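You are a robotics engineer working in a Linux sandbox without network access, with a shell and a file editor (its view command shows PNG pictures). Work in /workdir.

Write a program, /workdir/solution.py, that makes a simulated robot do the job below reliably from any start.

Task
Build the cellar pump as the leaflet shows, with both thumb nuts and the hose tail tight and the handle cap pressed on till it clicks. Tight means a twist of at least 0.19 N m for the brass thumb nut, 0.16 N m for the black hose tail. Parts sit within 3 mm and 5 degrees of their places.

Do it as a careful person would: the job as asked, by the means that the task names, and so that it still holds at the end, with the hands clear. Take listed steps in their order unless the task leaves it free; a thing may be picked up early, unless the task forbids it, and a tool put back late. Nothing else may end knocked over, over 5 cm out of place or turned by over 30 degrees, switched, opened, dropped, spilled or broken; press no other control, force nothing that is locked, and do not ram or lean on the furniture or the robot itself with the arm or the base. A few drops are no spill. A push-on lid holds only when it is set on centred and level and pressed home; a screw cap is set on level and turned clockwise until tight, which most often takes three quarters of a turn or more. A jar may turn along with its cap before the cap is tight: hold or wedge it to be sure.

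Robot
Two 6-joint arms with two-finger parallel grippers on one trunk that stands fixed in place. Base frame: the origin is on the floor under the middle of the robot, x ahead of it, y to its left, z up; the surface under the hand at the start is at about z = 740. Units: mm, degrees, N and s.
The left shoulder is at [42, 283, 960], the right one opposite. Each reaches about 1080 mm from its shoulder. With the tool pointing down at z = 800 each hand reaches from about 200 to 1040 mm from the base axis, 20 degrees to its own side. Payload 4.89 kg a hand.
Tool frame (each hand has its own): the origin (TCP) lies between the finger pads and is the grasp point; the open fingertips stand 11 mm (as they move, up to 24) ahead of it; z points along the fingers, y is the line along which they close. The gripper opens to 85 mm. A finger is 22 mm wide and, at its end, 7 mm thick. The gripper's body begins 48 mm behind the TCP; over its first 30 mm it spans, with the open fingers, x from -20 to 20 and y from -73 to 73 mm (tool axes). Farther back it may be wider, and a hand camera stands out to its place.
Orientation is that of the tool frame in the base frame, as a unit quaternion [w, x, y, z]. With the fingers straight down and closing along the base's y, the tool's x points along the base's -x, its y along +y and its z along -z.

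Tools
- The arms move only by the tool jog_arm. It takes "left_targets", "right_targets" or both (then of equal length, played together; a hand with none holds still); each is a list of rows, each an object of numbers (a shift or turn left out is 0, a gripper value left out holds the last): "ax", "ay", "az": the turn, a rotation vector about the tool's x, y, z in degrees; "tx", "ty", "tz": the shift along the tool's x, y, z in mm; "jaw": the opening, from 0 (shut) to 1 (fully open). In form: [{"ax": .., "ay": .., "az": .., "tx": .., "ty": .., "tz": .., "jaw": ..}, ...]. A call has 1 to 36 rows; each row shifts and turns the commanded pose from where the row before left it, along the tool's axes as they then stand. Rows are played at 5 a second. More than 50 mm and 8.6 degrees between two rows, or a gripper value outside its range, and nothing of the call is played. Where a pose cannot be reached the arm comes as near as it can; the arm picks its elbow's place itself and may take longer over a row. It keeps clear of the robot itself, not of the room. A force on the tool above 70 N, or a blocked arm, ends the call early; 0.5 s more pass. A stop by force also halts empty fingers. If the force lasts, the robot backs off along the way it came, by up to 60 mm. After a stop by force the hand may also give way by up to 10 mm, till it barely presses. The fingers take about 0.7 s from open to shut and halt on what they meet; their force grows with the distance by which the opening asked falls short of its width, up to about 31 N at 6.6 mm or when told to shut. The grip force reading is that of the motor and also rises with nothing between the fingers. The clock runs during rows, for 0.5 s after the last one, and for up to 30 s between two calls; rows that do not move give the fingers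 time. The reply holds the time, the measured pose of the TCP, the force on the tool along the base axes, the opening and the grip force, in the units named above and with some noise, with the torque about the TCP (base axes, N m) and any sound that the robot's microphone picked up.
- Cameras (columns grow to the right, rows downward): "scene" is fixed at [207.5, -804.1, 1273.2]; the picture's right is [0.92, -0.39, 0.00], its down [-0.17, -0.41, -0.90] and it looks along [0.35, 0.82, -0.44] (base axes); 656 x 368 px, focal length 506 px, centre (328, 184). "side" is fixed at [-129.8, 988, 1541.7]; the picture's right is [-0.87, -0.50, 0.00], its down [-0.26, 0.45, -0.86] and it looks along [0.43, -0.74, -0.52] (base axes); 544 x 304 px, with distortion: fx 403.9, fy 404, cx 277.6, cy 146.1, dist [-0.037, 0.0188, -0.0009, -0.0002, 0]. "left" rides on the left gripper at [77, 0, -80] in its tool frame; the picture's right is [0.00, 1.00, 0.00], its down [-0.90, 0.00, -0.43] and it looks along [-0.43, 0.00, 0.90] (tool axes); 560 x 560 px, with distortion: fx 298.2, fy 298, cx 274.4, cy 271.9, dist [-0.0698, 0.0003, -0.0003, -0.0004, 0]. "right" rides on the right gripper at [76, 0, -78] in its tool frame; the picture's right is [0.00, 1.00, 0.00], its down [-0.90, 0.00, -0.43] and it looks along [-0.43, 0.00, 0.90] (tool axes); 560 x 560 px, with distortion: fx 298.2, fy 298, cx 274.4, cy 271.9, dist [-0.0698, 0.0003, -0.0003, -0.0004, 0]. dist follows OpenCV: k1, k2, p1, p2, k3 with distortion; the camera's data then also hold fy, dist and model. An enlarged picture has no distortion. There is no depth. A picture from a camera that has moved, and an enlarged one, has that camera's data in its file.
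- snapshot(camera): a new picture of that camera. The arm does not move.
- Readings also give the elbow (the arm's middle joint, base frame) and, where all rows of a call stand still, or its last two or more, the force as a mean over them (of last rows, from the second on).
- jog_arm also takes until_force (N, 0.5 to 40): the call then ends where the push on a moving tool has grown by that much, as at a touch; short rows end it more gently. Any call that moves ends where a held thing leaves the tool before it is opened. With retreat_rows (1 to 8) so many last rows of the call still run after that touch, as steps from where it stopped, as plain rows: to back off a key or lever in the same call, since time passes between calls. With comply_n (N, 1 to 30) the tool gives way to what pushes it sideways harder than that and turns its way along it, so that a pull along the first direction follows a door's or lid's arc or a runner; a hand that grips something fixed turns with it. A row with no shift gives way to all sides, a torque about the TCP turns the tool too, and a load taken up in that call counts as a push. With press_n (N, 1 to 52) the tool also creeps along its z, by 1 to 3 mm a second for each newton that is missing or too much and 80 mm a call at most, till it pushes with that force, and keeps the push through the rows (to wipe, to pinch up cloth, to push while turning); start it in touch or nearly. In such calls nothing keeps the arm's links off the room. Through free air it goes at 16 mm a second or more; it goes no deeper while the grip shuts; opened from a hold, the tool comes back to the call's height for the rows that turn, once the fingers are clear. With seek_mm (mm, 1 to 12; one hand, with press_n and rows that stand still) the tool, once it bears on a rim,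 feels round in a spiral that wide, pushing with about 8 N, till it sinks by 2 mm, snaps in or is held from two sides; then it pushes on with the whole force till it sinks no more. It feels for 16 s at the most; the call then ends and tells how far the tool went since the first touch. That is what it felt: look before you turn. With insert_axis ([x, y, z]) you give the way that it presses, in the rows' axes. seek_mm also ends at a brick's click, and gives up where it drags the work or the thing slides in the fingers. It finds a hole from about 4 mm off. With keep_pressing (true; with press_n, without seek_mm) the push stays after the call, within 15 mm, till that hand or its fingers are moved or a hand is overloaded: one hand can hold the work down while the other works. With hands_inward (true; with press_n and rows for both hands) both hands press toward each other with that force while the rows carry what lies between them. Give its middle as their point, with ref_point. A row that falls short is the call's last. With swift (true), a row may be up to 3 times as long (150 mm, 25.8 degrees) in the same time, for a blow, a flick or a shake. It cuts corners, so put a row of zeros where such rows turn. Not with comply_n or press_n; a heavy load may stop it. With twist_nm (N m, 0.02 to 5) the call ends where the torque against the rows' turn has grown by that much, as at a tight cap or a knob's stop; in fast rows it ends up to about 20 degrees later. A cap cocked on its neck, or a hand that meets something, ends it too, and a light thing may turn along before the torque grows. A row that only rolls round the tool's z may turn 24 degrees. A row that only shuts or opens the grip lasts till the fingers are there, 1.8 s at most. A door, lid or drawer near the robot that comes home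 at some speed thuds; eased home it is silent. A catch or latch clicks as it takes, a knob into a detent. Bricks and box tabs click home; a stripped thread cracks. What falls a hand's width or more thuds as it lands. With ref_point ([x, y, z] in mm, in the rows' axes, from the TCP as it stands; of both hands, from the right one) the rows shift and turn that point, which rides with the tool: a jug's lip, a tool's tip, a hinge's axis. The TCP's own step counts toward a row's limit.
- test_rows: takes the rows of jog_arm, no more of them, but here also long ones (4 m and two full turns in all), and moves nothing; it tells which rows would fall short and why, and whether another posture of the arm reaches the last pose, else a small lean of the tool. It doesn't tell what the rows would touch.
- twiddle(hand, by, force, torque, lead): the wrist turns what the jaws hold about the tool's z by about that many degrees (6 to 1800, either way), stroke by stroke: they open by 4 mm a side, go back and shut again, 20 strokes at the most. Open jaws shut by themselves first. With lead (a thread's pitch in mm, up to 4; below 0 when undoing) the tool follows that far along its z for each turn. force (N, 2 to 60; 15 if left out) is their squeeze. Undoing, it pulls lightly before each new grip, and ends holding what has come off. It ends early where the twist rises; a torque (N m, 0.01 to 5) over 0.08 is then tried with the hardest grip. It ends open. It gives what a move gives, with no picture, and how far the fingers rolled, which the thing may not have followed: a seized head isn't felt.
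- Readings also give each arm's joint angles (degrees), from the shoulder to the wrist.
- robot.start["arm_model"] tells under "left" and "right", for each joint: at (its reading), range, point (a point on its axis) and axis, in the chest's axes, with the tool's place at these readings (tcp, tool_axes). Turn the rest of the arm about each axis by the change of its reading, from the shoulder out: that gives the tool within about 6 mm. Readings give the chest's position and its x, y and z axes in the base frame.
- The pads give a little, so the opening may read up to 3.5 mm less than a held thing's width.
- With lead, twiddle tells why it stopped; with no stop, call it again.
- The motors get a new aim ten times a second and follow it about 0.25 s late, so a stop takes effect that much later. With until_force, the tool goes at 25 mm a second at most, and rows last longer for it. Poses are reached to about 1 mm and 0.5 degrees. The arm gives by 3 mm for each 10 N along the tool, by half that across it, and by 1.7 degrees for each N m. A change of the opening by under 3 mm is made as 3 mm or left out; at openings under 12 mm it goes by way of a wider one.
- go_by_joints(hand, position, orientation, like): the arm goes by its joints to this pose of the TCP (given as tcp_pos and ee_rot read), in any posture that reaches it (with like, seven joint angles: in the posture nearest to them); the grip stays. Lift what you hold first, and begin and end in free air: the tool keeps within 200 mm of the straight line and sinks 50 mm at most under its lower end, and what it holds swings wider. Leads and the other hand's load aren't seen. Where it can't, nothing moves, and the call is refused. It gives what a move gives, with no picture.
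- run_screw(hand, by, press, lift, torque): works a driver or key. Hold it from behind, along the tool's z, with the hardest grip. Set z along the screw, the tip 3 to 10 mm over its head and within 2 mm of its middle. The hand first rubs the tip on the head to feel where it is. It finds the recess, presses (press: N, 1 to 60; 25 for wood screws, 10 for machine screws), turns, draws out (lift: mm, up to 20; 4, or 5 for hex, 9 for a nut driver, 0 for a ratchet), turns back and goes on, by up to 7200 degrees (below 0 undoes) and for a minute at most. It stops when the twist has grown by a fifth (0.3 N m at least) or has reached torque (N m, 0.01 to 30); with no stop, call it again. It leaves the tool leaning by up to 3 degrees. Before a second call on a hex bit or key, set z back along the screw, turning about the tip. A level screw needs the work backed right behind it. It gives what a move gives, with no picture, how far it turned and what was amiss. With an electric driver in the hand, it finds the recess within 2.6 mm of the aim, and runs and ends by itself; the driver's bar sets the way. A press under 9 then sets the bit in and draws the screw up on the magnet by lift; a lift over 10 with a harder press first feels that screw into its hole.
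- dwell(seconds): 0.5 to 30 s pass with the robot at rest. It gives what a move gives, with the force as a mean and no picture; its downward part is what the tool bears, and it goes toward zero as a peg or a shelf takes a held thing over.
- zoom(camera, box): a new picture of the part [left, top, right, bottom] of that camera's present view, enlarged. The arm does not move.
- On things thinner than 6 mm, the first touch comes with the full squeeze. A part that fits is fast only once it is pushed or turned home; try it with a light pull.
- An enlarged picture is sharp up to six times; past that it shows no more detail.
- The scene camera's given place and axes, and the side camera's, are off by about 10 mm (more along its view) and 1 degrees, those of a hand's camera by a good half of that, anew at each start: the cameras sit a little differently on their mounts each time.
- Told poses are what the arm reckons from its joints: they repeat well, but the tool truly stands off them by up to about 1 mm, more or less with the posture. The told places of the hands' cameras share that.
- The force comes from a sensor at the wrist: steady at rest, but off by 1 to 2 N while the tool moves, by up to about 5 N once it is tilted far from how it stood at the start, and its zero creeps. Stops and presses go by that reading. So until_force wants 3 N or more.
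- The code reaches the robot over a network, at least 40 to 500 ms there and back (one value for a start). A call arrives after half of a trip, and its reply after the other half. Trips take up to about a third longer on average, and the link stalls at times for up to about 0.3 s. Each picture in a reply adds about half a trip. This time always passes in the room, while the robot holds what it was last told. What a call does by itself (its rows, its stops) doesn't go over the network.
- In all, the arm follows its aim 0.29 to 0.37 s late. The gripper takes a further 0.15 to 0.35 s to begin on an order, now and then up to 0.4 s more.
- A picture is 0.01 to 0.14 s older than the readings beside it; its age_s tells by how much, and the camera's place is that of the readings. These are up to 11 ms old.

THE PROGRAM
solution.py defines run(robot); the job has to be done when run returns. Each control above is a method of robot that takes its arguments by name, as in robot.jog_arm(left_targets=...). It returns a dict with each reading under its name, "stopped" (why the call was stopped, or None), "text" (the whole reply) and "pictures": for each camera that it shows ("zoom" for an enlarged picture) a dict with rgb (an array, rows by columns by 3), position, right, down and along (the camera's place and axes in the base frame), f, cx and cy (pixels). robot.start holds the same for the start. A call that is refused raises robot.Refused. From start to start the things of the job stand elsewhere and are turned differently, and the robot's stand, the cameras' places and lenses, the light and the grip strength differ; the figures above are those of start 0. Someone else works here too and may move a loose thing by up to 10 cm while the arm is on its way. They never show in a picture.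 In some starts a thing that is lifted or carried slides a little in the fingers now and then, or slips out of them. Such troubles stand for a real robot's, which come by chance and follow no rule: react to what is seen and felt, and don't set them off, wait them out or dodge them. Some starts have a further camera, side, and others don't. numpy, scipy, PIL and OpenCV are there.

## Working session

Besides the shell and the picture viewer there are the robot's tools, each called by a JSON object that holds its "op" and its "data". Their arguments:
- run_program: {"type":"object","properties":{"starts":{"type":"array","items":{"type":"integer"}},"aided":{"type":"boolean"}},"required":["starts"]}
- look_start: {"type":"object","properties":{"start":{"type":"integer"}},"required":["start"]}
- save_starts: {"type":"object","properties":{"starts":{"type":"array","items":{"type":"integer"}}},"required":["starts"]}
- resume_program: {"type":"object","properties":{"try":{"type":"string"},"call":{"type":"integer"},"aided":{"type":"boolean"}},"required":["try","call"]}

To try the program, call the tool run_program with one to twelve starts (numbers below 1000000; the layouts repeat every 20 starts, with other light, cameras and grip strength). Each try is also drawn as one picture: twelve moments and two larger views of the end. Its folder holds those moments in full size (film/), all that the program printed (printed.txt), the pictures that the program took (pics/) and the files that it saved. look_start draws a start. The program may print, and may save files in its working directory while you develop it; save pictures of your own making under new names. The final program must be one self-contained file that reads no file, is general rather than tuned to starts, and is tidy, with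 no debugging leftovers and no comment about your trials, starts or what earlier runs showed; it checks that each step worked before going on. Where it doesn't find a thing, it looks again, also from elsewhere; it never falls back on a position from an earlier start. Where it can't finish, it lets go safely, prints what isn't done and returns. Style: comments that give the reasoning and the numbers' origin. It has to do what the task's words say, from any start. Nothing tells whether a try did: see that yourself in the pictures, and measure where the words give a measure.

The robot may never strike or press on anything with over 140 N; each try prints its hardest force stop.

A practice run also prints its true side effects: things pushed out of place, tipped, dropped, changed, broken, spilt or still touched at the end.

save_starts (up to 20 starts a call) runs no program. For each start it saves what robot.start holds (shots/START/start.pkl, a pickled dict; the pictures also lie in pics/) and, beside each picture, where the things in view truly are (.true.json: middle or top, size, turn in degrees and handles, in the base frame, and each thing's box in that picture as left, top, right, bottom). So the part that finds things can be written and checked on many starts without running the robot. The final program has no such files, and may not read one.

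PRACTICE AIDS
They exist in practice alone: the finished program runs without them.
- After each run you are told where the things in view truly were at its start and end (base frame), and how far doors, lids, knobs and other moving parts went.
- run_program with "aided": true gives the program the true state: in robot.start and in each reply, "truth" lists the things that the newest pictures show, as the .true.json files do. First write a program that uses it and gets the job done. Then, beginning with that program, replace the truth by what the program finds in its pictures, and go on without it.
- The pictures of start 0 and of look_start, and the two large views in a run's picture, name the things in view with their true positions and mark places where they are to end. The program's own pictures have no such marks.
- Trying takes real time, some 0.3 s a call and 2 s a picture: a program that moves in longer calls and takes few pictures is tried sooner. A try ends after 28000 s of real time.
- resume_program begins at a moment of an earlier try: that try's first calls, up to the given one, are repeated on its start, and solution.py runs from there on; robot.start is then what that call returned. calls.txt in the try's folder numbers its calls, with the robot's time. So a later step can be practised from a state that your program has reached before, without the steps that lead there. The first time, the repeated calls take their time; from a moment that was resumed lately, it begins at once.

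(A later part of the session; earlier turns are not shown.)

```bash
cd /workdir/dev; cat p5_bench.py p6_find.py
```

```text
# ------------------------------------------------------------------ the leaflet's steps

# A model in the right place has half of its edges or more borne out, one in a wrong place a quarter.
SURE, LIKELY, FAINT = 0.5, 0.33, 0.2


class Piece:
    """One step of the leaflet: a part, where it belongs, how it is held for that, and where it is."""

    def __init__(self, part, seat, entry, tip, width, bears=0.0, guide=None, spins=range(0, 360, 15),
                 twist=None, pitch=None, wrench=None):
        self.part, self.name = part, part.name
        self.seat = shift(*seat)  # its place in the foot's frame
        self.entry = entry  # how far above that it first meets the pump
        self.bears = bears  # and how far above that it stops sliding on
        self.tip, self.width = tip, width  # the fingertips' height on it, and its width there
        self.guide = guide  # the piece that guides it, if that is not the foot
        self.spins = spins  # the ways round in which the fingers may take it
        self.twist, self.pitch = twist, pitch  # if it is screwed on: N m that make it tight, mm a turn
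        self.wrench = wrench or (tip, width)  # where the fingers take it to tighten it
        self.rest = None  # its pose while no hand has it; None while that is not known
        self.hand = self.grasp = None  # the hand that has it, and its pose in that tool's frame
        self.span = None  # the fingers' opening when they had shut on it
        self.last_seen = None  # where it went missing
        self.misses = []  # where it was sought from close by in vain
        self.fitted = self.done = False  # whether it is on the pump, and its step finished

    @property
    def pose(self):
        return self.hand.tool @ self.grasp if self.hand else self.rest

    @property
    def shape(self):
        return SQUEEZED_SEAL if self.hand and self.part is SEAL else self.part

    def points(self):
        return place(self.pose, self.shape.skin)

    def lose(self):
        self.last_seen = place(self.pose, self.part.middle)
        self.rest = self.hand = None
        self.fitted = False


def leaflet():
    """Steps 2 to 11; the foot of step 1 stands ready. Each seat is the top of what carries it.
    The first nut comes up twice: it is tightened after the second."""
    strainer = Piece(STRAINER, (0, 0, 10), 25, 5, 58)
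    casing = Piece(CASING, (0, 0, 30), 48, 5, 72, spins=(48, 132, 228, 312))
    shaft = Piece(SHAFT, (0, 0, 14), 20, 46, 6)
    impeller = Piece(IMPELLER, (0, 0, 34), 46, 24, 19.8, guide=shaft)
    seal = Piece(SEAL, (0, 0, 49), 31, 4, 59, 1.0, casing)  # the fingertips meet the casing's rim first
    motor = Piece(MOTOR, (0, 0, 57), 23, 54, 55.8)
    nuts = [Piece(NUT, (x, 0, 63), 15, 5, 25.6, 5.9, twist=0.19, pitch=1.0) for x in (-STUD, STUD)]
    poppet = Piece(POPPET, (0, -OUTLET, 62), 12, 17.5, 9.8, guide=casing)
    tail = Piece(TAIL, (0, -OUTLET, 58), 33, 36, 21.6, 8.0, casing, twist=0.16, pitch=2.0, wrench=(9, 38.5))
    cap = Piece(CAP, (0, 0, 137), 9, 18, 8, 3.0, motor, spins=(0, 180))
    return [strainer, casing, shaft, impeller, seal, motor, *nuts, nuts[0], poppet, tail, cap]


# ------------------------------------------------------------------ moving about the bench


class Bench:
    """Knows where everything is, and moves the hands clear of it."""

    def __init__(self, robot):
        self.robot = robot
        self.hands = [Hand(robot, 'right'), Hand(robot, 'left')]
        self.steps = leaflet()
        self.pieces = list(dict.fromkeys(self.steps))
        self.foot = None

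    def other(self, hand):
        return self.hands[hand is self.hands[0]]

    def held(self, hand):
        return next((piece for piece in self.pieces if piece.hand is hand), None)

    def standing(self, skip=()):
        """The pieces that have been found and are in no hand."""
        return [piece for piece in self.pieces
                if piece.rest is not None and not piece.hand and piece not in skip]

    def loose(self):
        return [piece for piece in self.pieces if not piece.fitted and not piece.hand]

    def ceiling(self):
        """The height that is clear of the loose parts, wherever someone may have moved them."""
        return self.foot[2, 3] + 14 + max([SHAFT_BLOCK.high] + [piece.part.height for piece in self.loose()])

    def room(self, points, skip=(), most=30.0):
        """The least distance from these points to anything on the bench."""
        local = place(inv(self.foot), points)
        least = min(most, distance(BENCH, local).min())
        low = local[:, 2] < 30 + most
        if low.any():
            least = min(least, distance(FIXTURES, local[low]).min())
        for part, T in [(FOOT, self.foot)] + [(piece.part, piece.rest) for piece in self.standing(skip)]:
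            near = norm(points - place(T, part.middle), axis=1) < part.radius + least
            if near.any():
                least = min(least, distance(part.solids, place(inv(T), points[near])).min())
        return float(least)

    def way(self, hand, goal, gap=None):
        """The stops of the lowest way to the goal that crosses the bench above the ceiling and
        keeps 18 mm from everything, or as much as its ends do. None if there is none."""
        piece, start = self.held(hand), hand.tool
        points = gripper_skin(round(hand.gap))
        if piece:
            points = np.vstack([points, place(piece.grasp, piece.shape.skin)])
        elif gap:
            points = np.vstack([points[::2], gripper_skin(round(gap))[::2]])
        ends = [(T[:3, 3], self.room(place(T, points))) for T in (start, goal)]
        ceiling = self.ceiling() - 3

        def free(T):
            at, swept = T[:3, 3], place(T, points)
            if swept[:, 2].min() < ceiling and min(norm((at - end)[:2]) for end, _ in ends) > 15:
                return False
            return self.room(swept, most=19) >= min(18, *(room - 2 + 0.5 * norm((at - end)[:2]) for end, room in ends))

        low, top = sorted((start[2, 3], goal[2, 3]))
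        for height in (low, *np.arange(low + 20, top, 30), *(top + np.arange(0, 240, 30))):
            stops = [shift(z=height - T[2, 3]) @ T for T in (start, goal) if height > T[2, 3] + 1] + [goal]
            at, joints = start, hand.joints
            for stop in stops:
                line = hand.line(at, joints, stop)
                if line is None:
                    break
                a, b, joints = line
                count = 1 + int(norm((b - a)[:3]) / 15 + norm((b - a)[3:]) / 10)
                if not all(free(tool_at(*a + (b - a) * u)) for u in np.arange(1, count + 1) / count):
                    break
                at = stop
            else:
                return stops
        return None

    def move(self, hand, goal, gap=None):
        """Takes a hand to a pose, by way of its parking place if need be, opening it to `gap`."""
        stops = self.way(hand, goal, gap)
        if stops is None and self.way(hand, self.parking(hand)):
            self.move(hand, self.parking(hand))
            stops = self.way(hand, goal, gap)
        if stops is None:
            raise Trouble(f'there is no free way for the {hand.side} hand')
        hand.go(*stops, speed=0.6 if self.held(hand) else 1.0, gap=gap)

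    def parking(self, hand):
        return tool_at(500, 0.5 * self.foot[1, 3] + hand.sign * 500, self.foot[2, 3] + 280)

    def park(self, hand):
        if norm(hand.tool - self.parking(hand)) > 10:
            self.move(hand, self.parking(hand))

    def travel(self, hand, goal, gap=None):
        """Takes one hand to a pose, with the other out of its way."""
        self.park(self.other(hand))
        self.move(hand, goal, gap)

    # ---- measuring

    def screens(self, skip=()):
        """Everything but the foot that may hide a thing, as (solids, pose)."""
        return ([(piece.shape.solids, piece.pose) for piece in self.pieces
                 if piece.pose is not None and piece not in skip]
                + [(fingers(round(hand.gap)), hand.tool) for hand in self.hands]
                + [(FIXTURES[1:], self.foot)])

    def others(self, piece):
        """The foot and all other pieces that stand on the bench, as solids."""
        return [Placed(FOOT.solids, self.foot)] + [Placed(other.part.solids, other.rest) for other in self.standing([piece])]

    def measure(self, piece, at, views, reach, trust, axes=np.eye(3)):
        """Fits a piece near a pose. Gives how well the best view bears it out, and its pose."""
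        screens = self.screens([piece]) + [(FOOT.solids, self.foot)]
        T, support = fit(piece.shape.solids, at, views, reach, trust, screens, axes)
        log('    measure', piece.name, (inv(self.foot) @ T)[:3, 3], rotvec(inv(self.foot) @ swing(UP, T[:3, 2]) @ self.foot)[:2], wrap(heading(T[:3, 0]) - heading(self.foot[:3, 0])), np.array(support))
        return max(support), piece.part.alike(T, at)

    def measure_held(self, piece, views, offset=np.eye(4)):
        """Finds how the piece sits in the fingers now: it may have slid or swung between the pads.
        `offset` takes this arm's poses to those of the views."""
        tool = offset @ piece.hand.tool
        before, axes = tool @ piece.grasp, tool[:3, :3]
        support, T = self.measure(piece, before, views, 2.0, PINCHED, axes)
        if support < SURE or piece.part.apart(T, before)[0] > 2:
            pads = place(tool, UP * (tip_depth(piece.hand.gap) - 10))
            slides = [shift(z=-down) @ about(pads, turn(*axes[:, 1] * tilt))
                      for down in (-4, 0, 4, 8, 13) for tilt in (0, -8, 8, -18, 18)]
            better, other = max((self.measure(piece, slide @ before, views, 2.5, PINCHED, axes) for slide in slides),
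                                key=lambda each: each[0])
            if better > support + 0.1:
                support, T = self.measure(piece, other, views, 1.5, PINCHED, axes)
        log('  held', piece.name, support, (inv(before) @ T)[:3, 3], rotvec(inv(before) @ T))
        if support < LIKELY:
            raise Trouble(f'the {piece.name} is not seen in the fingers')
        piece.grasp = inv(tool) @ T

    def calibrate(self, hand):
        """Finds how the camera truly sits on the hand, from the foot seen in six postures."""
        seen, middle = [], UP * 25
        for away, lean_x, lean_y, yaw in ((330, 0, 0, 0), (260, 0, -28, 0), (260, -28 * hand.sign, 0, 0),
                                          (230, 0, 0, -75), (230, 0, 0, 75), (230, 0, 0, 0)):
            goal = hand.camera_over(place(self.foot, middle), away, lean_x, lean_y, yaw)
            if hand.reach(goal) is None:
                continue
            self.travel(hand, goal)
            view = hand.look(place(self.foot, FOOT.skin), 20)
            own = [(fingers(round(hand.gap)), hand.tool)]
            _, T = Sketch(view, hand).slide(FOOT, self.foot, 20)
            T, _ = fit(FOOT.solids, T, [view], 5.0, (8.0, 2.0), own)
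            T, (support,) = fit(FOOT.solids, T, [view], 1.5, (8.0, 2.0), own)
            log('calibrate', hand.side, T[:3, 3], rotvec(T), support)
            if support > LIKELY:
                seen.append((view.told, inv(view.camera) @ T))
        if len(seen) < 4:
            raise Trouble('the foot was not seen well enough')

        def unpack(x):
            return shift(*x[:3]) @ turn(*x[3:6]), shift(*x[6:9]) @ self.foot @ turn(*x[9:])

        def misfit(x, felt):
            # The arm's own errors are about 0.3 mm and 0.1 degrees, the mount's 5 mm and 0.5.
            correction, foot = unpack(x)
            poses = [told @ correction @ relative for told, relative in seen]
            return np.concatenate([np.r_[(place(T, middle) - place(foot, middle)) / 0.3,
                                         rotvec(T @ inv(foot)) / 0.1] for T in poses]
                                  + [x[:3] / 5, x[3:6] / 0.5, (foot[2, 3] - np.array(felt)) / 0.05])

        def solve(*felt):
            best = least_squares(misfit, np.zeros(12), loss='soft_l1', f_scale=2.0, args=(felt,))
            hand.correction, foot = unpack(best.x)
            self.foot = shift(*foot[:3, 3]) @ turn(z=heading(foot[:3, 0]))
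            log('  correction', best.x[:6], 'foot', foot[:3, 3], rotvec(foot), 'cost', best.cost)

        # The pictures leave the height open by 2 mm; a light touch on the foot's bush settles it.
        solve()
        touch = tool_at(*place(self.foot, UP * ON_BUSH), yaw=heading(self.foot[:3, 0]))
        self.move(hand, shift(z=70) @ touch)
        hand.jaws(0, shift(z=10) @ touch)
        if not hand.feel(4, (shift(z=-7) @ touch, 0.8)):
            raise Trouble('the foot was not felt where it was seen')
        log('  touch', hand.tool[:3, 3], hand.force)
        solve(hand.tool[2, 3] - ON_BUSH)
        hand.go(shift(z=90) @ touch)

    def pump(self, skip=()):
        """The pump as built so far, in the foot's frame."""
        return FOOT.solids + [Placed(piece.part.solids, inv(self.foot) @ piece.rest)
                              for piece in self.standing(skip) if piece.fitted]

    def watch(self, hand, points):
        """Brings the other hand to where its camera sees these points from the side, as near to
        square to this hand's view as the pump and the fingers allow. Gives the hands that see."""
        helper, middle = self.other(hand), points.mean(0)
        own, bones = heading(hand.eye() - middle), hand.bones(hand.joints)
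        solids = [Placed(self.pump(), self.foot), Placed(fingers(round(hand.gap)), hand.tool)]
        choices = []
        for side in helper.sign * np.arange(50, 151, 20):
            lean = 30 * unit(np.cross(UP, turn(z=side)[:3, 0]))
            goal = helper.camera_over(middle, 330, *lean[:2], side - 180, 30)
            joints = helper.reach(goal)
            if joints is not None and norm(helper.bones(joints)[:, None] - bones, axis=2).min() > 150:
                shown = 1 - hidden(solids, points, helper.eye(goal)).mean()
                choices.append((shown * (0.3 + abs(np.sin(np.radians(side - own)))), goal))
        for _, goal in sorted(choices, key=lambda choice: -choice[0]):
            stops = self.way(helper, goal, 85)
            if stops:
                helper.go(*stops, gap=85)
                return [hand, helper]
        return [hand]

    def survey(self, hands, piece):
        """Pictures of the pump and of a piece at it. An arm's reckoning is off by up to a millimetre,
        so each camera is then shifted till it has the pump where it is known to stand. Gives the
        views and the shift of the first."""
        corners = place(self.foot, [(x, y, z) for x in (-80, 80) for y in (-45, 45) for z in (0, 40)])
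        screens = self.screens([other for other in self.pieces if other.fitted and other is not piece])
        views, shifts = [], []
        for hand in hands:
            view = hand.look(np.vstack([piece.points(), corners]), 3)
            # The nest lets the foot turn by two degrees.
            T, (support,) = fit(self.pump([piece]), self.foot, [view], 2.5, (1.5, (0.05, 0.05, 1.5)), screens)
            log('    survey', hand.side, (inv(self.foot) @ T)[:3, 3], rotvec(inv(self.foot) @ T), support)
            shifts.append(self.foot @ inv(T) if support > LIKELY else np.eye(4))
            view.camera = shifts[-1] @ view.camera
            views.append(view)
        return views, shifts[0]
# ------------------------------------------------------------------ finding the parts

# Shifts (x, y) of the place from which the bench is looked over, for when a thing is not found.
OUTLOOKS = ((0, 0), (-130, 0), (60, -190), (60, 190))


class Finder(Bench):
    """Finds the foot and the loose parts in pictures from the hands."""

    def overview(self, x, y):
        """Four pictures of the bench, from both hands high over either side of this place.
        Together they span about 450 mm ahead and 1100 across."""
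        play({hand: hand.glide([shift(z=max(2, TABLE + 260 - hand.tool[2, 3])) @ hand.tool,
                                tool_at(x, y + 240 * hand.sign, TABLE + 390)]) for hand in self.hands}, 85)
        return [Sketch(hand.picture([left, 10, left + 320, 330]), hand) for hand in self.hands for left in (10, 230)]

    def find_foot(self):
        def level(spot):
            return [shift(*spot[:2], TABLE + BOARD) @ turn(z=spin) for spin in range(0, 180, 10)]

        spots = np.array([(x, y, TABLE + 30) for x in range(320, 961, 40) for y in range(-400, 401, 40)])
        for dx, dy in OUTLOOKS:
            sketches = self.overview(620 + dx, dy)
            found = []
            for T in search(FOOT, sketches, spots, level):
                for sketch in sketches:
                    if sketch.view.shows(place(T, FOOT.few)).all():
                        fitted, (support,) = fit(FOOT.solids, T, [sketch.view], 6.0, (10.0, (1, 1, 8)))
                        ends = [fitted, fitted @ turn(z=180)]
                        arrows = [sketch.area('yellow', place(end, ARROW), 10) for end in ends]
                        log('  foot', fitted[:3, 3], rotvec(fitted), support, arrows)
                        if support > LIKELY and max(arrows) > 20 + 2 * min(arrows):
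                            found.append((support, ends[int(np.argmax(arrows))]))
            if found:
                T = max(found, key=lambda each: each[0])[1]
                self.foot = shift(*T[:3, 3]) @ turn(z=heading(T[:3, 0]))
                return
        raise Trouble('the pump foot was not found')

    def resting(self, part, spot, anyhow):
        """The poses in which a part may rest at a spot: as laid out, or fallen anyhow."""
        local = place(inv(self.foot), spot) * [1, 1, 0]
        spins = np.arange(0, part.period or 1, 10)
        turns = [turn(z=spin) for spin in spins]
        # Near the board's edge a part may lean outward, with one side on the bench.
        outward = local - np.clip(local, [-310, -80, 0], [310, 160, 0])
        if 0 < norm(outward) < 90:
            turns += [turn(*tilt * unit(np.cross(UP, outward))) @ each for tilt in (11, 22) for each in turns]
        # The tail, the poppet and the shaft stand on little, and are as likely to lie.
        if anyhow or part in (TAIL, POPPET):
            turns += [turn(y=180) @ turn(z=spin) for spin in spins if part not in REVERSIBLE]
            turns += [turn(z=way) @ turn(y=tilt) @ turn(z=spin) for way in range(0, 360, 15)
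                      for tilt in ((90,) if part is SHAFT else (72, 90, 108)) for spin in range(0, part.period or 1, 90)]
        # What has fallen may also have come to rest on the pump.
        lifts = (0, 30, 60) if anyhow and distance(FOOT.solids, local) < 25 else (0,)
        poses = []
        for each in turns:
            T = shift(*local) @ each @ shift(*-part.middle)
            points = place(T, part.few)
            sunk = (ground(points, FIXTURES if part is SEAL else FIXTURES[:1]) - points[:, 2]).max()
            poses += [self.foot @ shift(z=sunk + lift) @ T for lift in lifts]
        return poses

    def judge(self, piece, T, sketches):
        """Fits a loose piece near a pose. Gives a mark for its edges and its colour, and the pose."""
        # A few edges that peep out from behind another thing would match anything.
        points, others = place(T, piece.part.few), self.others(piece)
        sketches = [sketch for sketch in sketches if sketch.view.shows(points).mean() > 0.85
                    and hidden(others, points, sketch.view.eye).mean() < 0.65]
        if not sketches:
            return 0.0, T
        views = [sketch.view for sketch in sketches]
        support, T = self.measure(piece, T, views, 3.0, LEVEL)
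        better, leaning = self.measure(piece, T, views, 2.0, RESTING)
        if better > support + 0.03:
            support, T = better, leaning
        if piece.part in REVERSIBLE and T[2, 2] < 0:
            T = piece.part.flipped(T)
        # Upside down is the less likely where the pictures leave it open.
        return (support * max(sketch.coloured(piece.part, T).item() for sketch in sketches)
                * (0.85 if T[2, 2] < -0.7 else 1)), T

    def find(self, piece, sketches, spots, anyhow, guesses=(), misses=()):
        """Seeks a loose piece round these spots and at the guessed poses, and counts less what is
        near a place where it has been missed. Gives the best mark and pose."""
        part, others = piece.part, self.others(piece) + [Placed(BENCH[1:], self.foot)]

        def free(T):
            return (distance(others, place(T, part.few)) < 1).mean() < 0.25

        best = 0.0, None
        for T in (*guesses, *search(part, sketches, spots, lambda spot: self.resting(part, spot, anyhow), free)):
            mark, T = self.judge(piece, T, sketches)
            mark *= 0.7 ** sum(norm(place(T, part.middle) - miss) < 20 for miss in misses)
            best = max(best, (mark, T), key=lambda each: each[0])
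        if best[1] is not None and part in (POPPET, NUT, SEAL):  # their two ends look much alike
            best = max(best, self.judge(piece, part.flipped(best[1]), sketches), key=lambda each: each[0])
        log('  find', piece.name, best[0], None if best[1] is None else (place(inv(self.foot) @ best[1], part.middle), round(angle(best[1][:3, 2], UP))))
        return best

    def find_again(self, piece, sketches, thorough):
        """Seeks a loose piece near where it was, or as laid out; if thorough, then anyhow all over the bench."""
        spots = place(self.foot, [(x, y, 15) for x in range(-600, 601, 40) for y in range(-400, 201, 40)])
        homes = [self.foot @ SHAFT_HOME] if piece.part is SHAFT else []
        if piece.last_seen is None:
            if homes:  # white and thin, it shows well only from close by, where it is checked
                return homes[0]
            stages = [(spots[distance(self.others(piece), spots) > piece.part.radius - 40], False, []), (spots, True, [])]
        else:
            # Someone may have moved it by 100 mm; what fell may have rolled, or be on its seat.
            near = spots[norm((spots - piece.last_seen)[:, :2], axis=1) < 170]
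            seats = [shift(z=higher) @ self.foot @ piece.seat for higher in np.arange(0, piece.bears + 2, 3)]
            stages = [(near, True, seats + homes), (spots, True, [])]
        best = FAINT, None
        for stage in stages[:1 + thorough]:
            best = max(best, self.find(piece, sketches, *stage, piece.misses), key=lambda each: each[0])
            if best[0] > LIKELY:
                break
        return best[1]

    def look_round(self, wanted):
        """Looks the bench over, also from elsewhere, till the wanted piece is found. The others are
        checked too, the large ones first, as they hide and resemble small ones."""
        for dx, dy in OUTLOOKS:
            sketches = self.overview(self.foot[0, 3] + 15 + dx, self.foot[1, 3] + dy)
            loose = sorted(self.loose(), key=lambda piece: -piece.part.area)
            for piece in loose:
                if (piece.rest is not None and piece.part is not SHAFT
                        and any(sketch.view.shows(piece.points()).all() for sketch in sketches)
                        and self.judge(piece, piece.rest, sketches)[0] < FAINT):
                    piece.lose()
            for piece in loose:
                if piece.rest is None:
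                    piece.rest = self.find_again(piece, sketches, piece is wanted)
            if wanted.rest is not None:
                return
        raise Trouble(f'the {wanted.name} was not found')
```

```bash
cd /workdir/dev; cat p7_screw.py p8_job.py
```

```text
# ------------------------------------------------------------------ screwing by hand


class Screwing:
    """A hand that turns a piece on its thread, stroke by stroke, as the motor beside it leaves
    the fingers only 40 degrees either way from broadside."""

    STROKE = 77.0  # three swift rows

    def __init__(self, piece, broadside, left):
        self.hand, self.piece = piece.hand, piece
        self.base = piece.pose[:3, 3]  # the middle of its underside, as this arm reckons
        self.home = self.base[2] - left  # and the height at which the thread ends
        self.first = broadside + self.STROKE / 2  # the tool's yaw where a stroke begins
        self.tip, self.width = piece.tip, piece.width
        self.idle = [self.hand.torque[2]]  # the twist sensor's readings while nothing resists

    @property
    def left(self):
        return self.base[2] - self.home

    def pose(self, done, higher=0.0):
        """The tool's pose so many degrees into a stroke; it sinks with the thread."""
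        height = self.tip + tip_depth(self.width) + higher - done * self.piece.pitch / 360
        return tool_at(*self.base + UP * height, yaw=self.first - done)

    def centre(self):
        """Shifts the axis to where the fingers feel no push from the side."""
        across = self.hand.tool[:3, 1]
        self.base = self.base + across * (self.hand.force @ across) * GIVE[1] * 0.6

    def regrip(self):
        hand = self.hand
        hand.jog([opening(self.width + 7), *hand.rows_through(hand.glide([self.pose(0)], 0.45)), opening(0), STILL, STILL])
        if abs(hand.gap - self.width) > 4:
            raise Trouble(f'the {self.piece.name} is not between the fingers')
        self.centre()

    def spin(self, strokes):
        """Brisk strokes, from a grip at a stroke's start to the next. The fingers follow their
        orders a row later than the arm, so these are given with the last row of each swing."""
        if abs(wrap(self.first - posture(self.hand.tool)[5])) > 5:
            self.regrip()
        for first in range(0, strokes, 4):
            poses, orders = [], []
            for _ in range(min(4, strokes - first)):
                poses += [self.pose(self.STROKE * share) for share in (1 / 3, 2 / 3, 1, 1)]
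                self.base = self.base - UP * self.STROKE * self.piece.pitch / 360
                poses += [self.pose(self.STROKE * share) for share in (2 / 3, 1 / 3, 0, 0)]
                orders += [{}, {}, opening(self.width + 7), {}, {}, {}, opening(0), {}]
            rows = [{**row, **order} for row, order in zip(self.hand.rows_through(poses), orders)]
            reply = self.hand.jog(rows + [STILL], swift=True)
            if reply['stopped']:
                raise Trouble(f"the {self.piece.name} could not be turned: {reply['stopped']}")
            self.idle.append(self.hand.torque[2])
            self.centre()
            log('  spun', self.hand.tool[:3, 3], self.hand.force, self.hand.torque[2], self.hand.gap)

    def stroke(self, twist):
        """One slow stroke from a new grip. Gives the degrees after which the twist reached so many
        N m, or None if it did not."""
        hand = self.hand
        self.regrip()
        held = hand.torque[2] - np.median(self.idle)
        poses = [self.pose(done) for done in np.linspace(0, self.STROKE, 13)[1:]]
        reply = hand.jog(hand.rows_through(poses) + [STILL], twist_nm=float(max(0.08, twist - held)))
        done = wrap(self.first - posture(hand.tool)[5])
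        log('  stroke', twist, 'held', held, 'done', done, 'now', hand.torque[2] - np.median(self.idle), hand.force, hand.gap, bool(reply['stopped']))
        if reply['stopped']:
            return done
        self.base[2] = max(self.base[2] - done * self.piece.pitch / 360, self.home - 0.5)
        return None

    def tighten(self):
        """Turns on till two strokes running end at the twist that is asked and a margin. The margin
        begins at five times the sensor's noise, and shrinks where the fingers slip before that."""
        if (self.tip, self.width) != self.piece.wrench:
            self.tip, self.width = self.piece.wrench
            self.hand.jaws(self.width + 8)
        firm = False
        for margin in [0.08] * 8 + [0.05] * 3 + [0.025] * 9:
            done = self.stroke(self.piece.twist + margin)
            if firm and done is not None and done < 45:
                return
            firm = done is not None
        raise Trouble(f'the {self.piece.name} does not get tight')

    def let_go(self):
        """Opens, turns broadside and rises clear of the piece."""
        middle = self.STROKE / 2
        self.hand.jaws(self.width + 8, self.pose(middle), self.pose(middle, self.piece.part.height - self.tip + 20))
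# ------------------------------------------------------------------ picking up


class Picker(Finder):
    """Gets a piece into a hand, held along its axis."""

    def grips_along(self, piece):
        """The ways to take a piece from above: (merit, tool pose in its frame, its width there)."""
        return [(-1.5 * higher, tool_at(0, 0, piece.tip + higher + tip_depth(piece.width), yaw=spin), piece.width)
                for spin in piece.spins for higher in (0, 2, 4)]

    def grips_across(self, piece):
        """The ways to take one that lies, by its lower end. The camera should be at that end, out of
        the other hand's way."""
        down = place(inv(piece.pose), piece.pose[:3, 3] - UP)
        return [(4 * share - abs(lean) / 5 + 3 * (yaw > 0) - 7 * rank,
                 shift(z=height) @ turn(z=heading(down) + roll) @ turn(y=90 + lean) @ turn(z=yaw)
                 @ shift(z=share * deepest - tip_depth(width)), width)
                for rank, (height, width, deepest) in enumerate(CROSS_GRIPS.get(piece.part, ()))
                for lean in (0, -15, 15) for roll in (0, -15, 15) for share in (1, 0.7, 0.4) for yaw in (0, 180)]

    def mounting_pose(self, hand, piece, grasp):
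        """The tool's pose that puts the piece on its seat, turned as suits the hand best, and its merit."""
        seat = self.foot @ piece.seat
        if norm(piece.seat[:2, 3]):
            spins = [self.broadside(piece) - posture(seat @ inv(grasp))[5]]
        else:
            spins = np.arange(0, 360, piece.part.period or 15)
        points = gripper_skin(round(min(85, piece.width + 8)))
        pump = [Placed(self.pump(), self.foot)]
        mouth = place(shift(z=piece.entry + HOVER) @ seat, piece.part.few * [1, 1, 0])
        best = -np.inf, None
        for spin in spins:
            goal = seat @ turn(z=spin) @ inv(grasp)
            merit = min(self.room(place(shift(z=3) @ goal, points), [piece]), 12) - abs(posture(goal)[5]) / 60
            if merit > best[0] and hand.reach(goal) is not None:
                merit -= 6 * hidden(pump, mouth, hand.eye(shift(z=piece.entry + HOVER) @ goal)).mean()
                best = max(best, (merit, goal), key=lambda choice: choice[0])
        return best

    def broadside(self, piece):
        """The tool's yaw that has both fingers beside the motor and the camera on the outside."""
        return heading(self.foot[:3, :3] @ -piece.seat[:3, 3])

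    def choose_grip(self, piece):
        """The hand, grip and width with the most room, of those that it can reach and see the piece
        from. None if there are none."""
        standing = angle(piece.pose[:3, 2], UP) < 50
        threaded = piece.twist and self.seated(piece, piece.pose, piece.bears)
        choices = []
        for merit, grip, width in self.grips_along(piece) if standing else self.grips_across(piece):
            goal = piece.pose @ grip
            lean = angle(goal[:3, 2], -UP)
            if lean > 55 or threaded and abs(wrap(posture(goal)[5] - self.broadside(piece))) > 10:
                continue
            # The open fingers end higher up than those that have shut on it.
            room = min(self.room(place(goal, gripper_skin(round(width))), [piece], 6) + 1,
                       *(self.room(place(goal @ shift(z=-back), gripper_skin(opened(width))), [piece], 7)
                         for back in (0, 25, 50)))
            for hand in self.hands:
                side = hand.sign * (goal[1, 3] - self.foot[1, 3])
                if room > 0.4 and side > -170:
                    choices.append((merit + 2 * room - abs(posture(goal)[5]) / 60 - lean / 10 + 3 * np.tanh(side / 100),
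                                    hand, grip, width))
        points, others = place(piece.pose, piece.part.few), self.others(piece)
        for merit, hand, grip, width in sorted(choices, key=lambda choice: -choice[0]):
            if (all(hand.reach(T) is not None and hidden(others, points, hand.eye(T)).mean() < 0.35
                    for T in (piece.pose @ grip, self.approach(piece, grip)))
                    and (not standing or not piece.part.period or self.mounting_pose(hand, piece, inv(grip))[0] > 1)):
                log('  grip', hand.side, posture(piece.pose @ grip), 'merit', merit, 'of', len(choices))
                return hand, grip, width
        return None

    def approach(self, piece, grip):
        """The pose from which the fingers feel their way to a grip: 15 mm short of the piece, and
        above the ceiling."""
        goal = piece.pose @ grip
        short = 15 + tip_depth(0) - place(inv(grip), piece.part.skin)[:, 2].min()
        lowest = place(goal, gripper_skin(50))[:, 2].min()
        return goal @ shift(z=-max(35, short, (lowest - self.ceiling()) / goal[2, 2]))

    def close_on(self, hand, piece, at, grip, width, view):
        """From behind the grip: comes round the piece that was seen at this pose, looks again and shuts."""
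        goal = at @ grip
        back = (inv(goal) @ hand.tool)[2, 3]
        if hand.feel(6, (goal @ shift(z=back + 10), 5), (goal, 5)) and norm((inv(goal) @ hand.tool)[:3, 3]) > 3:
            raise Trouble(f'the fingers met something on their way to the {piece.name}')
        near = hand.look(place(at, piece.part.skin))
        support, seen = self.measure(piece, at, [near])
        if support < FAINT or piece.part.apart(seen, at)[0] > 7:
            raise Trouble(f'the {piece.name} has moved')
        _, at = self.measure(piece, seen, [view, near], 1.5)
        if angle(at[:3, 2], UP) < 3:  # then it stands flat
            at = about(place(at, piece.part.middle), swing(at[:3, 2], UP)) @ at
        hand.settle(at @ grip, 1.0)
        hand.jaws(SEAL_SQUEEZE if piece.part is SEAL else 0)
        log('  closed', hand.gap, hand.force)
        if piece.part is not SEAL and abs(hand.gap - width) > 3.5:
            raise Trouble(f'the fingers missed the {piece.name}')
        # The pads draw it into the middle between them.
        grasp = inv(hand.tool) @ at
        pinch = place(grasp @ grip, UP * (tip_depth(width) - 5))
        grasp = shift(y=-pinch[1]) @ about(pinch, swing(grasp[:3, 2], grasp[:3, 2] * [1, 0, 1])) @ grasp
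        if piece.part is SEAL:  # it narrows along the way they shut
            grasp = grasp @ turn(z=heading(inv(grasp)[:3, 1]) - 90)
        piece.hand, piece.grasp, piece.span = hand, grasp, hand.gap
        piece.rest, piece.fitted = None, False

    def pick(self, piece):
        """Finds a piece, goes over it, finds it again from there, and shuts the fingers on it."""
        if piece.rest is None:
            self.look_round(piece)
        for _ in range(4):
            choice, middle = self.choose_grip(piece), place(piece.rest, piece.part.middle)
            if choice:
                hand, grip, width = choice
                self.travel(hand, self.approach(piece, grip), opened(width))
            else:  # from afar it may have been mistaken
                hand = self.hands[int(middle[1] > self.foot[1, 3])]
                self.travel(hand, hand.camera_over(middle, 260), 85)
            sketch = Sketch(hand.look(piece.points(), 25), hand)
            spots = np.array([[*middle[:2], piece.points()[:, 2].min()]])
            mark, T = self.find(piece, [sketch], spots, piece.last_seen is not None, [piece.rest])
            if mark < LIKELY:
                piece.misses.append(middle)
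                raise Trouble(f'the {piece.name} is not where it was')
            off, turned = piece.part.apart(T, piece.rest)
            piece.rest = piece.part.alike(T, piece.rest)
            if choice and off < 6 and turned < 8:
                return self.close_on(hand, piece, piece.rest, grip, width, sketch.view)
        raise Trouble(f'no grip on the {piece.name} was found')

    def hand_over(self, piece):
        """Passes a piece that is held across to the other hand, which takes it along its axis.
        The two tools meet in a V, high over the free front of the bench."""
        giver, taker = piece.hand, self.other(piece.hand)
        half = angle(-UP, piece.grasp[:3, 2]) / 2
        meeting = shift(self.foot[0, 3] - 120, self.foot[1, 3], self.foot[2, 3] + 200)
        meeting[:3, :3] = Rotation.align_vectors([place(turn(x=way * giver.sign * half), UP) for way in (-1, 1)],
                                                 [-UP, piece.grasp[:3, 2]])[0].as_matrix()
        self.travel(giver, meeting)
        self.measure_held(piece, [giver.look(piece.points())])
        own = [Placed(fingers(round(giver.gap)) + WRIST, giver.tool)]
        choices = []
        for merit, grip, width in self.grips_along(piece):
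            goal = piece.pose @ grip
            room = distance(own, place(goal, gripper_skin(opened(width)))).min()
            if room > 1 and taker.reach(goal) is not None:
                # With its pads across the giver's, the taker sets right what those left open.
                across = abs(goal[:3, 0] @ giver.tool[:3, 1])
                choices.append((merit + 2 * min(room, 7) + 3 * across - abs(posture(goal)[5]) / 60, grip))
        if not choices:
            raise Trouble(f'the {piece.name} cannot be handed over')
        grip = max(choices, key=lambda choice: choice[0])[1]
        log('  hand over', posture(giver.tool), posture(piece.pose @ grip), max(c[0] for c in choices))
        ready = piece.pose @ grip @ shift(z=piece.tip - piece.part.height - 20)
        self.move(taker, ready @ shift(z=-70), opened(piece.width))
        taker.go(ready, speed=0.5)
        view = taker.look(piece.points())
        support, at = self.measure(piece, piece.pose, [view])
        if support < FAINT:
            raise Trouble(f'the other hand does not see the {piece.name}')
        self.close_on(taker, piece, at, grip, piece.width, view)
        giver.jaws(giver.gap + 20)
        taker.go(taker.aim @ shift(z=-60), speed=0.5)
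        giver.go(giver.aim @ shift(z=-80), speed=0.5)

    def along(self, piece):
        """Whether a piece is held along its axis, and not across."""
        return angle(piece.grasp[:3, 2], -UP) < 45

    def put_down(self, piece):
        """Sets what a hand holds on the nearest free part of the board, to take it anew."""
        hand = piece.hand
        upright = swing(piece.pose[:3, 2], UP) if self.along(piece) else swing(hand.tool[:3, 2], -UP)
        tool = upright @ shift(*-hand.tool[:3, 3]) @ hand.tool
        points = np.vstack([gripper_skin(opened(hand.gap)), place(piece.grasp, piece.shape.skin)])
        spots = [place(self.foot, (-hand.sign * x, y, 0)) for x in range(120, 281, 40) for y in range(-60, 141, 40)]
        goals = [shift(*spot + UP * (12 - place(tool, points)[:, 2].min())) @ tool for spot in spots]
        goal = max(goals, key=lambda T: self.room(place(T, points[::3]) * [1, 1, 0] + UP * (self.foot[2, 3] + 25)))
        self.travel(hand, shift(z=self.ceiling() - self.foot[2, 3] - 12) @ goal)
        hand.feel(5, (goal, 5), (shift(z=-25) @ goal, 2))
        piece.lose()
        hand.jaws(opened(hand.gap), shift(z=100) @ hand.aim)


# ------------------------------------------------------------------ the job

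# A piece comes to a halt this many mm over where it enters, as it may have slid down in the fingers.
HOVER = 14
ATTEMPTS = 6


class Job(Picker):
    """Builds the pump, step by step."""

    def align(self, piece, hands):
        """Brings the piece just over where it enters; gives the tool's pose when it is home."""
        hand = piece.hand
        for _ in range(4):
            views, offset = self.survey(hands, piece)
            self.measure_held(piece, views, offset)
            held, seat = offset @ piece.pose, self.foot @ piece.seat
            if angle(piece.grasp[:3, 2], -UP) > 20:
                raise Trouble(f'the {piece.name} has swung in the fingers')
            if piece.guide:  # that has some play of its own
                mouth = piece.seat[:3, 3] - piece.guide.seat[:3, 3]
                mouth[2] = min(mouth[2] + piece.entry, piece.guide.part.height)
                seat[:2, 3] = place(piece.guide.rest, mouth)[:2]
            goal = piece.part.alike(seat, held)
            home = inv(offset) @ goal @ inv(piece.grasp)
            off, turned = norm((goal - held)[:2, 3]), piece.part.apart(goal, held)[1]
            log('  off', (goal - held)[:3, 3], turned, 'grasp', piece.grasp[:3, 3], piece.grasp[:3, 2])
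            if off < 3 and turned < 3:
                hand.settle(shift(z=piece.entry + 5) @ home, 0.45)
                return home
            hand.go(shift(z=piece.entry + HOVER) @ home, speed=0.3)
        raise Trouble(f'the {piece.name} does not hold still in the fingers')

    def lower(self, piece, home, seek):
        """Lowers the piece till it bears; tells whether that was at the height where it should."""
        hand, low = piece.hand, piece.bears - 4
        touched = hand.feel(6, (shift(z=low) @ home, 2))
        for force in (9, 12):
            left = hand.tool[2, 3] - home[2, 3] - piece.bears
            log('  lowered', touched, hand.tool[:3, 3] - home[:3, 3], left, hand.force, hand.torque)
            if not touched or left < 2:
                break
            if left + piece.bears < piece.entry - 3:
                # It has entered and sticks: the hand yields to the push from the side and tries harder.
                yielded = shift(*hand.force[:2] * GIVE[:2]) @ hand.aim
                touched = hand.feel(force, (shift(z=home[2, 3] + low - yielded[2, 3]) @ yielded, 2))
            elif seek:
                hand.jog([STILL] * 5, press_n=9, seek_mm=4)
                touched, seek = hand.feel(force, (shift(z=home[2, 3] + low - hand.aim[2, 3]) @ hand.aim, 2)), False
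        return touched and -2 < hand.tool[2, 3] - home[2, 3] < piece.bears + 2

    def seated(self, piece, T, higher=0.0):
        """Whether a pose is on the seat, or up to so many mm over it. The task allows 3 mm and
        5 degrees; half a mm and a degree of that are kept for the error of the pictures."""
        seat = self.foot @ piece.seat
        off, turned = piece.part.apart(T, shift(z=np.clip(T[2, 3] - seat[2, 3], 0, higher)) @ seat)
        return off < 2.5 and turned < 4

    def insert(self, piece, careful):
        """Puts a piece on the pump as far as it slides. The other hand's camera helps with the thin
        shaft, whose lean the hand's own cannot tell, and wherever a try has failed."""
        hand = piece.hand
        _, home = self.mounting_pose(hand, piece, piece.grasp)
        if home is None:
            raise Trouble(f'the {piece.name} is held so that it cannot be put on')
        self.travel(hand, shift(z=piece.entry + HOVER) @ home)
        hands = [hand]
        for attempt in range(3):
            if len(hands) < 2 and (careful or attempt or piece.part is SHAFT):
                hands = self.watch(hand, place(piece.pose, piece.shape.few * [1, 1, 0.3]))
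            home = self.align(piece, hands)
            if self.lower(piece, home, seek=attempt > 0):
                return hands
            # The height was wrong, or the piece has slid in the fingers: the picture tells which.
            views, offset = self.survey(hands, piece)
            self.measure_held(piece, views, offset)
            held = offset @ piece.pose
            if self.seated(piece, held, piece.bears):
                return hands
            hand.go(shift(z=(self.foot @ piece.seat - held)[2, 3] + piece.entry + HOVER) @ hand.aim, speed=0.2)
        raise Trouble(f'the {piece.name} does not go on')

    def check(self, piece, hands):
        """Looks whether a piece that was let go is on its seat; if in doubt, also from the side."""
        piece.hand, piece.rest = None, piece.part.alike(self.foot @ piece.seat, piece.pose)
        for _ in range(2):
            views, _ = self.survey(hands, piece)
            support, T = self.measure(piece, piece.rest, views)
            if support > LIKELY and self.seated(piece, T):
                piece.rest, piece.fitted = T, True
                return
            if len(hands) < 2:
                hands = self.watch(hands[0], place(piece.rest, piece.part.few))
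        raise Trouble(f'the {piece.name} is not on its seat')

    def screw_on(self, piece, fresh, tight):
        """Screws a piece down till its thread has nearly ended, as the pictures tell, and tightens
        it if asked. One that is fresh on its thread has all of it left."""
        hand = piece.hand
        views, offset = self.survey([hand], piece)
        self.measure_held(piece, views, offset)
        left = piece.bears if fresh else (offset @ piece.pose - self.foot @ piece.seat)[2, 3]
        screwing = Screwing(piece, self.broadside(piece), left)
        per_stroke, vain = piece.pitch * Screwing.STROKE / 360, 0
        while left > 2 * per_stroke:
            strokes = min(12, int(left / per_stroke) - 1)
            screwing.spin(strokes)
            piece.grasp = inv(hand.tool) @ shift(*screwing.base)
            self.measure_held(piece, [hand.look(piece.points())])
            screwing.base[2] = piece.pose[2, 3]
            sunk, left = left - screwing.left, screwing.left
            log('  run down', strokes, 'sunk', sunk, 'left', left)
            if sunk < 0.3 * strokes * per_stroke:
                if left < 2:  # it bears already
                    break
                vain += 1
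                if vain == 3:
                    raise Trouble(f'the thread does not take the {piece.name}')
        if tight:
            screwing.tighten()
        screwing.let_go()

    def press(self, piece):
        """Presses the cap on, harder each time, till it clicks. The fingertips bear on its dome."""
        for force in (15, 28, 40, 52, None):
            if any(hand.clicked for hand in self.hands):
                return
            if force:
                piece.hand.jog([STILL] * 6, press_n=force)
                log('  pressed', force, piece.hand.tool[:3, 3], piece.hand.force)
        raise Trouble(f'the {piece.name} does not click')

    def fit_piece(self, piece, careful):
        """Takes a piece, puts it on unless it is there already, fastens it and checks it."""
        if not piece.hand:
            self.pick(piece)
        hands, fresh = [piece.hand], not self.seated(piece, piece.pose, piece.bears)
        if fresh:
            if not self.along(piece):
                self.hand_over(piece)
            hands = self.insert(piece, careful)
        hand = piece.hand
        # The motor rocks on the soft seal, so no nut is tightened till both are down.
        last = all(other.fitted for other in self.pieces if other.part is piece.part and other is not piece)
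        if piece.twist:
            self.screw_on(piece, fresh, last)
        else:
            if piece.part is CAP:
                self.press(piece)
            hand.jaws(piece.width + 10, shift(z=piece.part.height - piece.tip + 25) @ hand.aim)
        self.check(piece, hands)
        piece.done = last

    def recover(self, piece, anew):
        """After a trouble: draws the empty hands back, and gives up a piece that has left the
        fingers or is guided by the pump. One that is held across, or with `anew` any, is set down."""
        if piece.pose is not None and (not piece.hand or abs(piece.hand.gap - piece.span) > 4
                                       or self.seated(piece, piece.pose, max(piece.entry - 5, piece.bears))):
            piece.lose()
        for hand in self.hands:
            if hand is not piece.hand and hand.tool[2, 3] < self.foot[2, 3] + 260:
                hand.jaws(max(hand.gap, piece.width) + 8, hand.aim @ shift(z=-70))
        if piece.hand and (anew or not self.along(piece)):
            self.put_down(piece)

    def step(self, piece):
        """One step of the leaflet, taken up again after each trouble."""
        for attempt in range(ATTEMPTS):
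            try:
                return self.fit_piece(piece, attempt > 0 and piece.hand is not None)
            except (Trouble, self.robot.Refused) as trouble:
                print(f'With the {piece.name}: {trouble}.')
                self.recover(piece, attempt % 2 == 1)
        raise Trouble(f'the {piece.name} failed {ATTEMPTS} times')

    def build(self):
        self.find_foot()
        for hand in self.hands:
            self.calibrate(hand)
        for piece in self.steps:
            self.step(piece)
            checkpoint(self, self.steps.index(piece))

    def leave(self):
        """Sets down what a hand may still hold, and takes both hands away from the pump."""
        for hand in self.hands if self.foot is not None else ():
            try:
                if self.held(hand):
                    self.put_down(self.held(hand))
                self.park(hand)
            except (Trouble, self.robot.Refused) as trouble:
                print(f'The {hand.side} hand stays where it is: {trouble}.')


def run(robot):
    job = Job(robot)
    try:
        job.build()
        print('The pump is built.')
    except (Trouble, robot.Refused) as trouble:
        print(f'Stopped, as {trouble}. Not done:', ', '.join(piece.name for piece in job.pieces if not piece.done))
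    job.leave()
```

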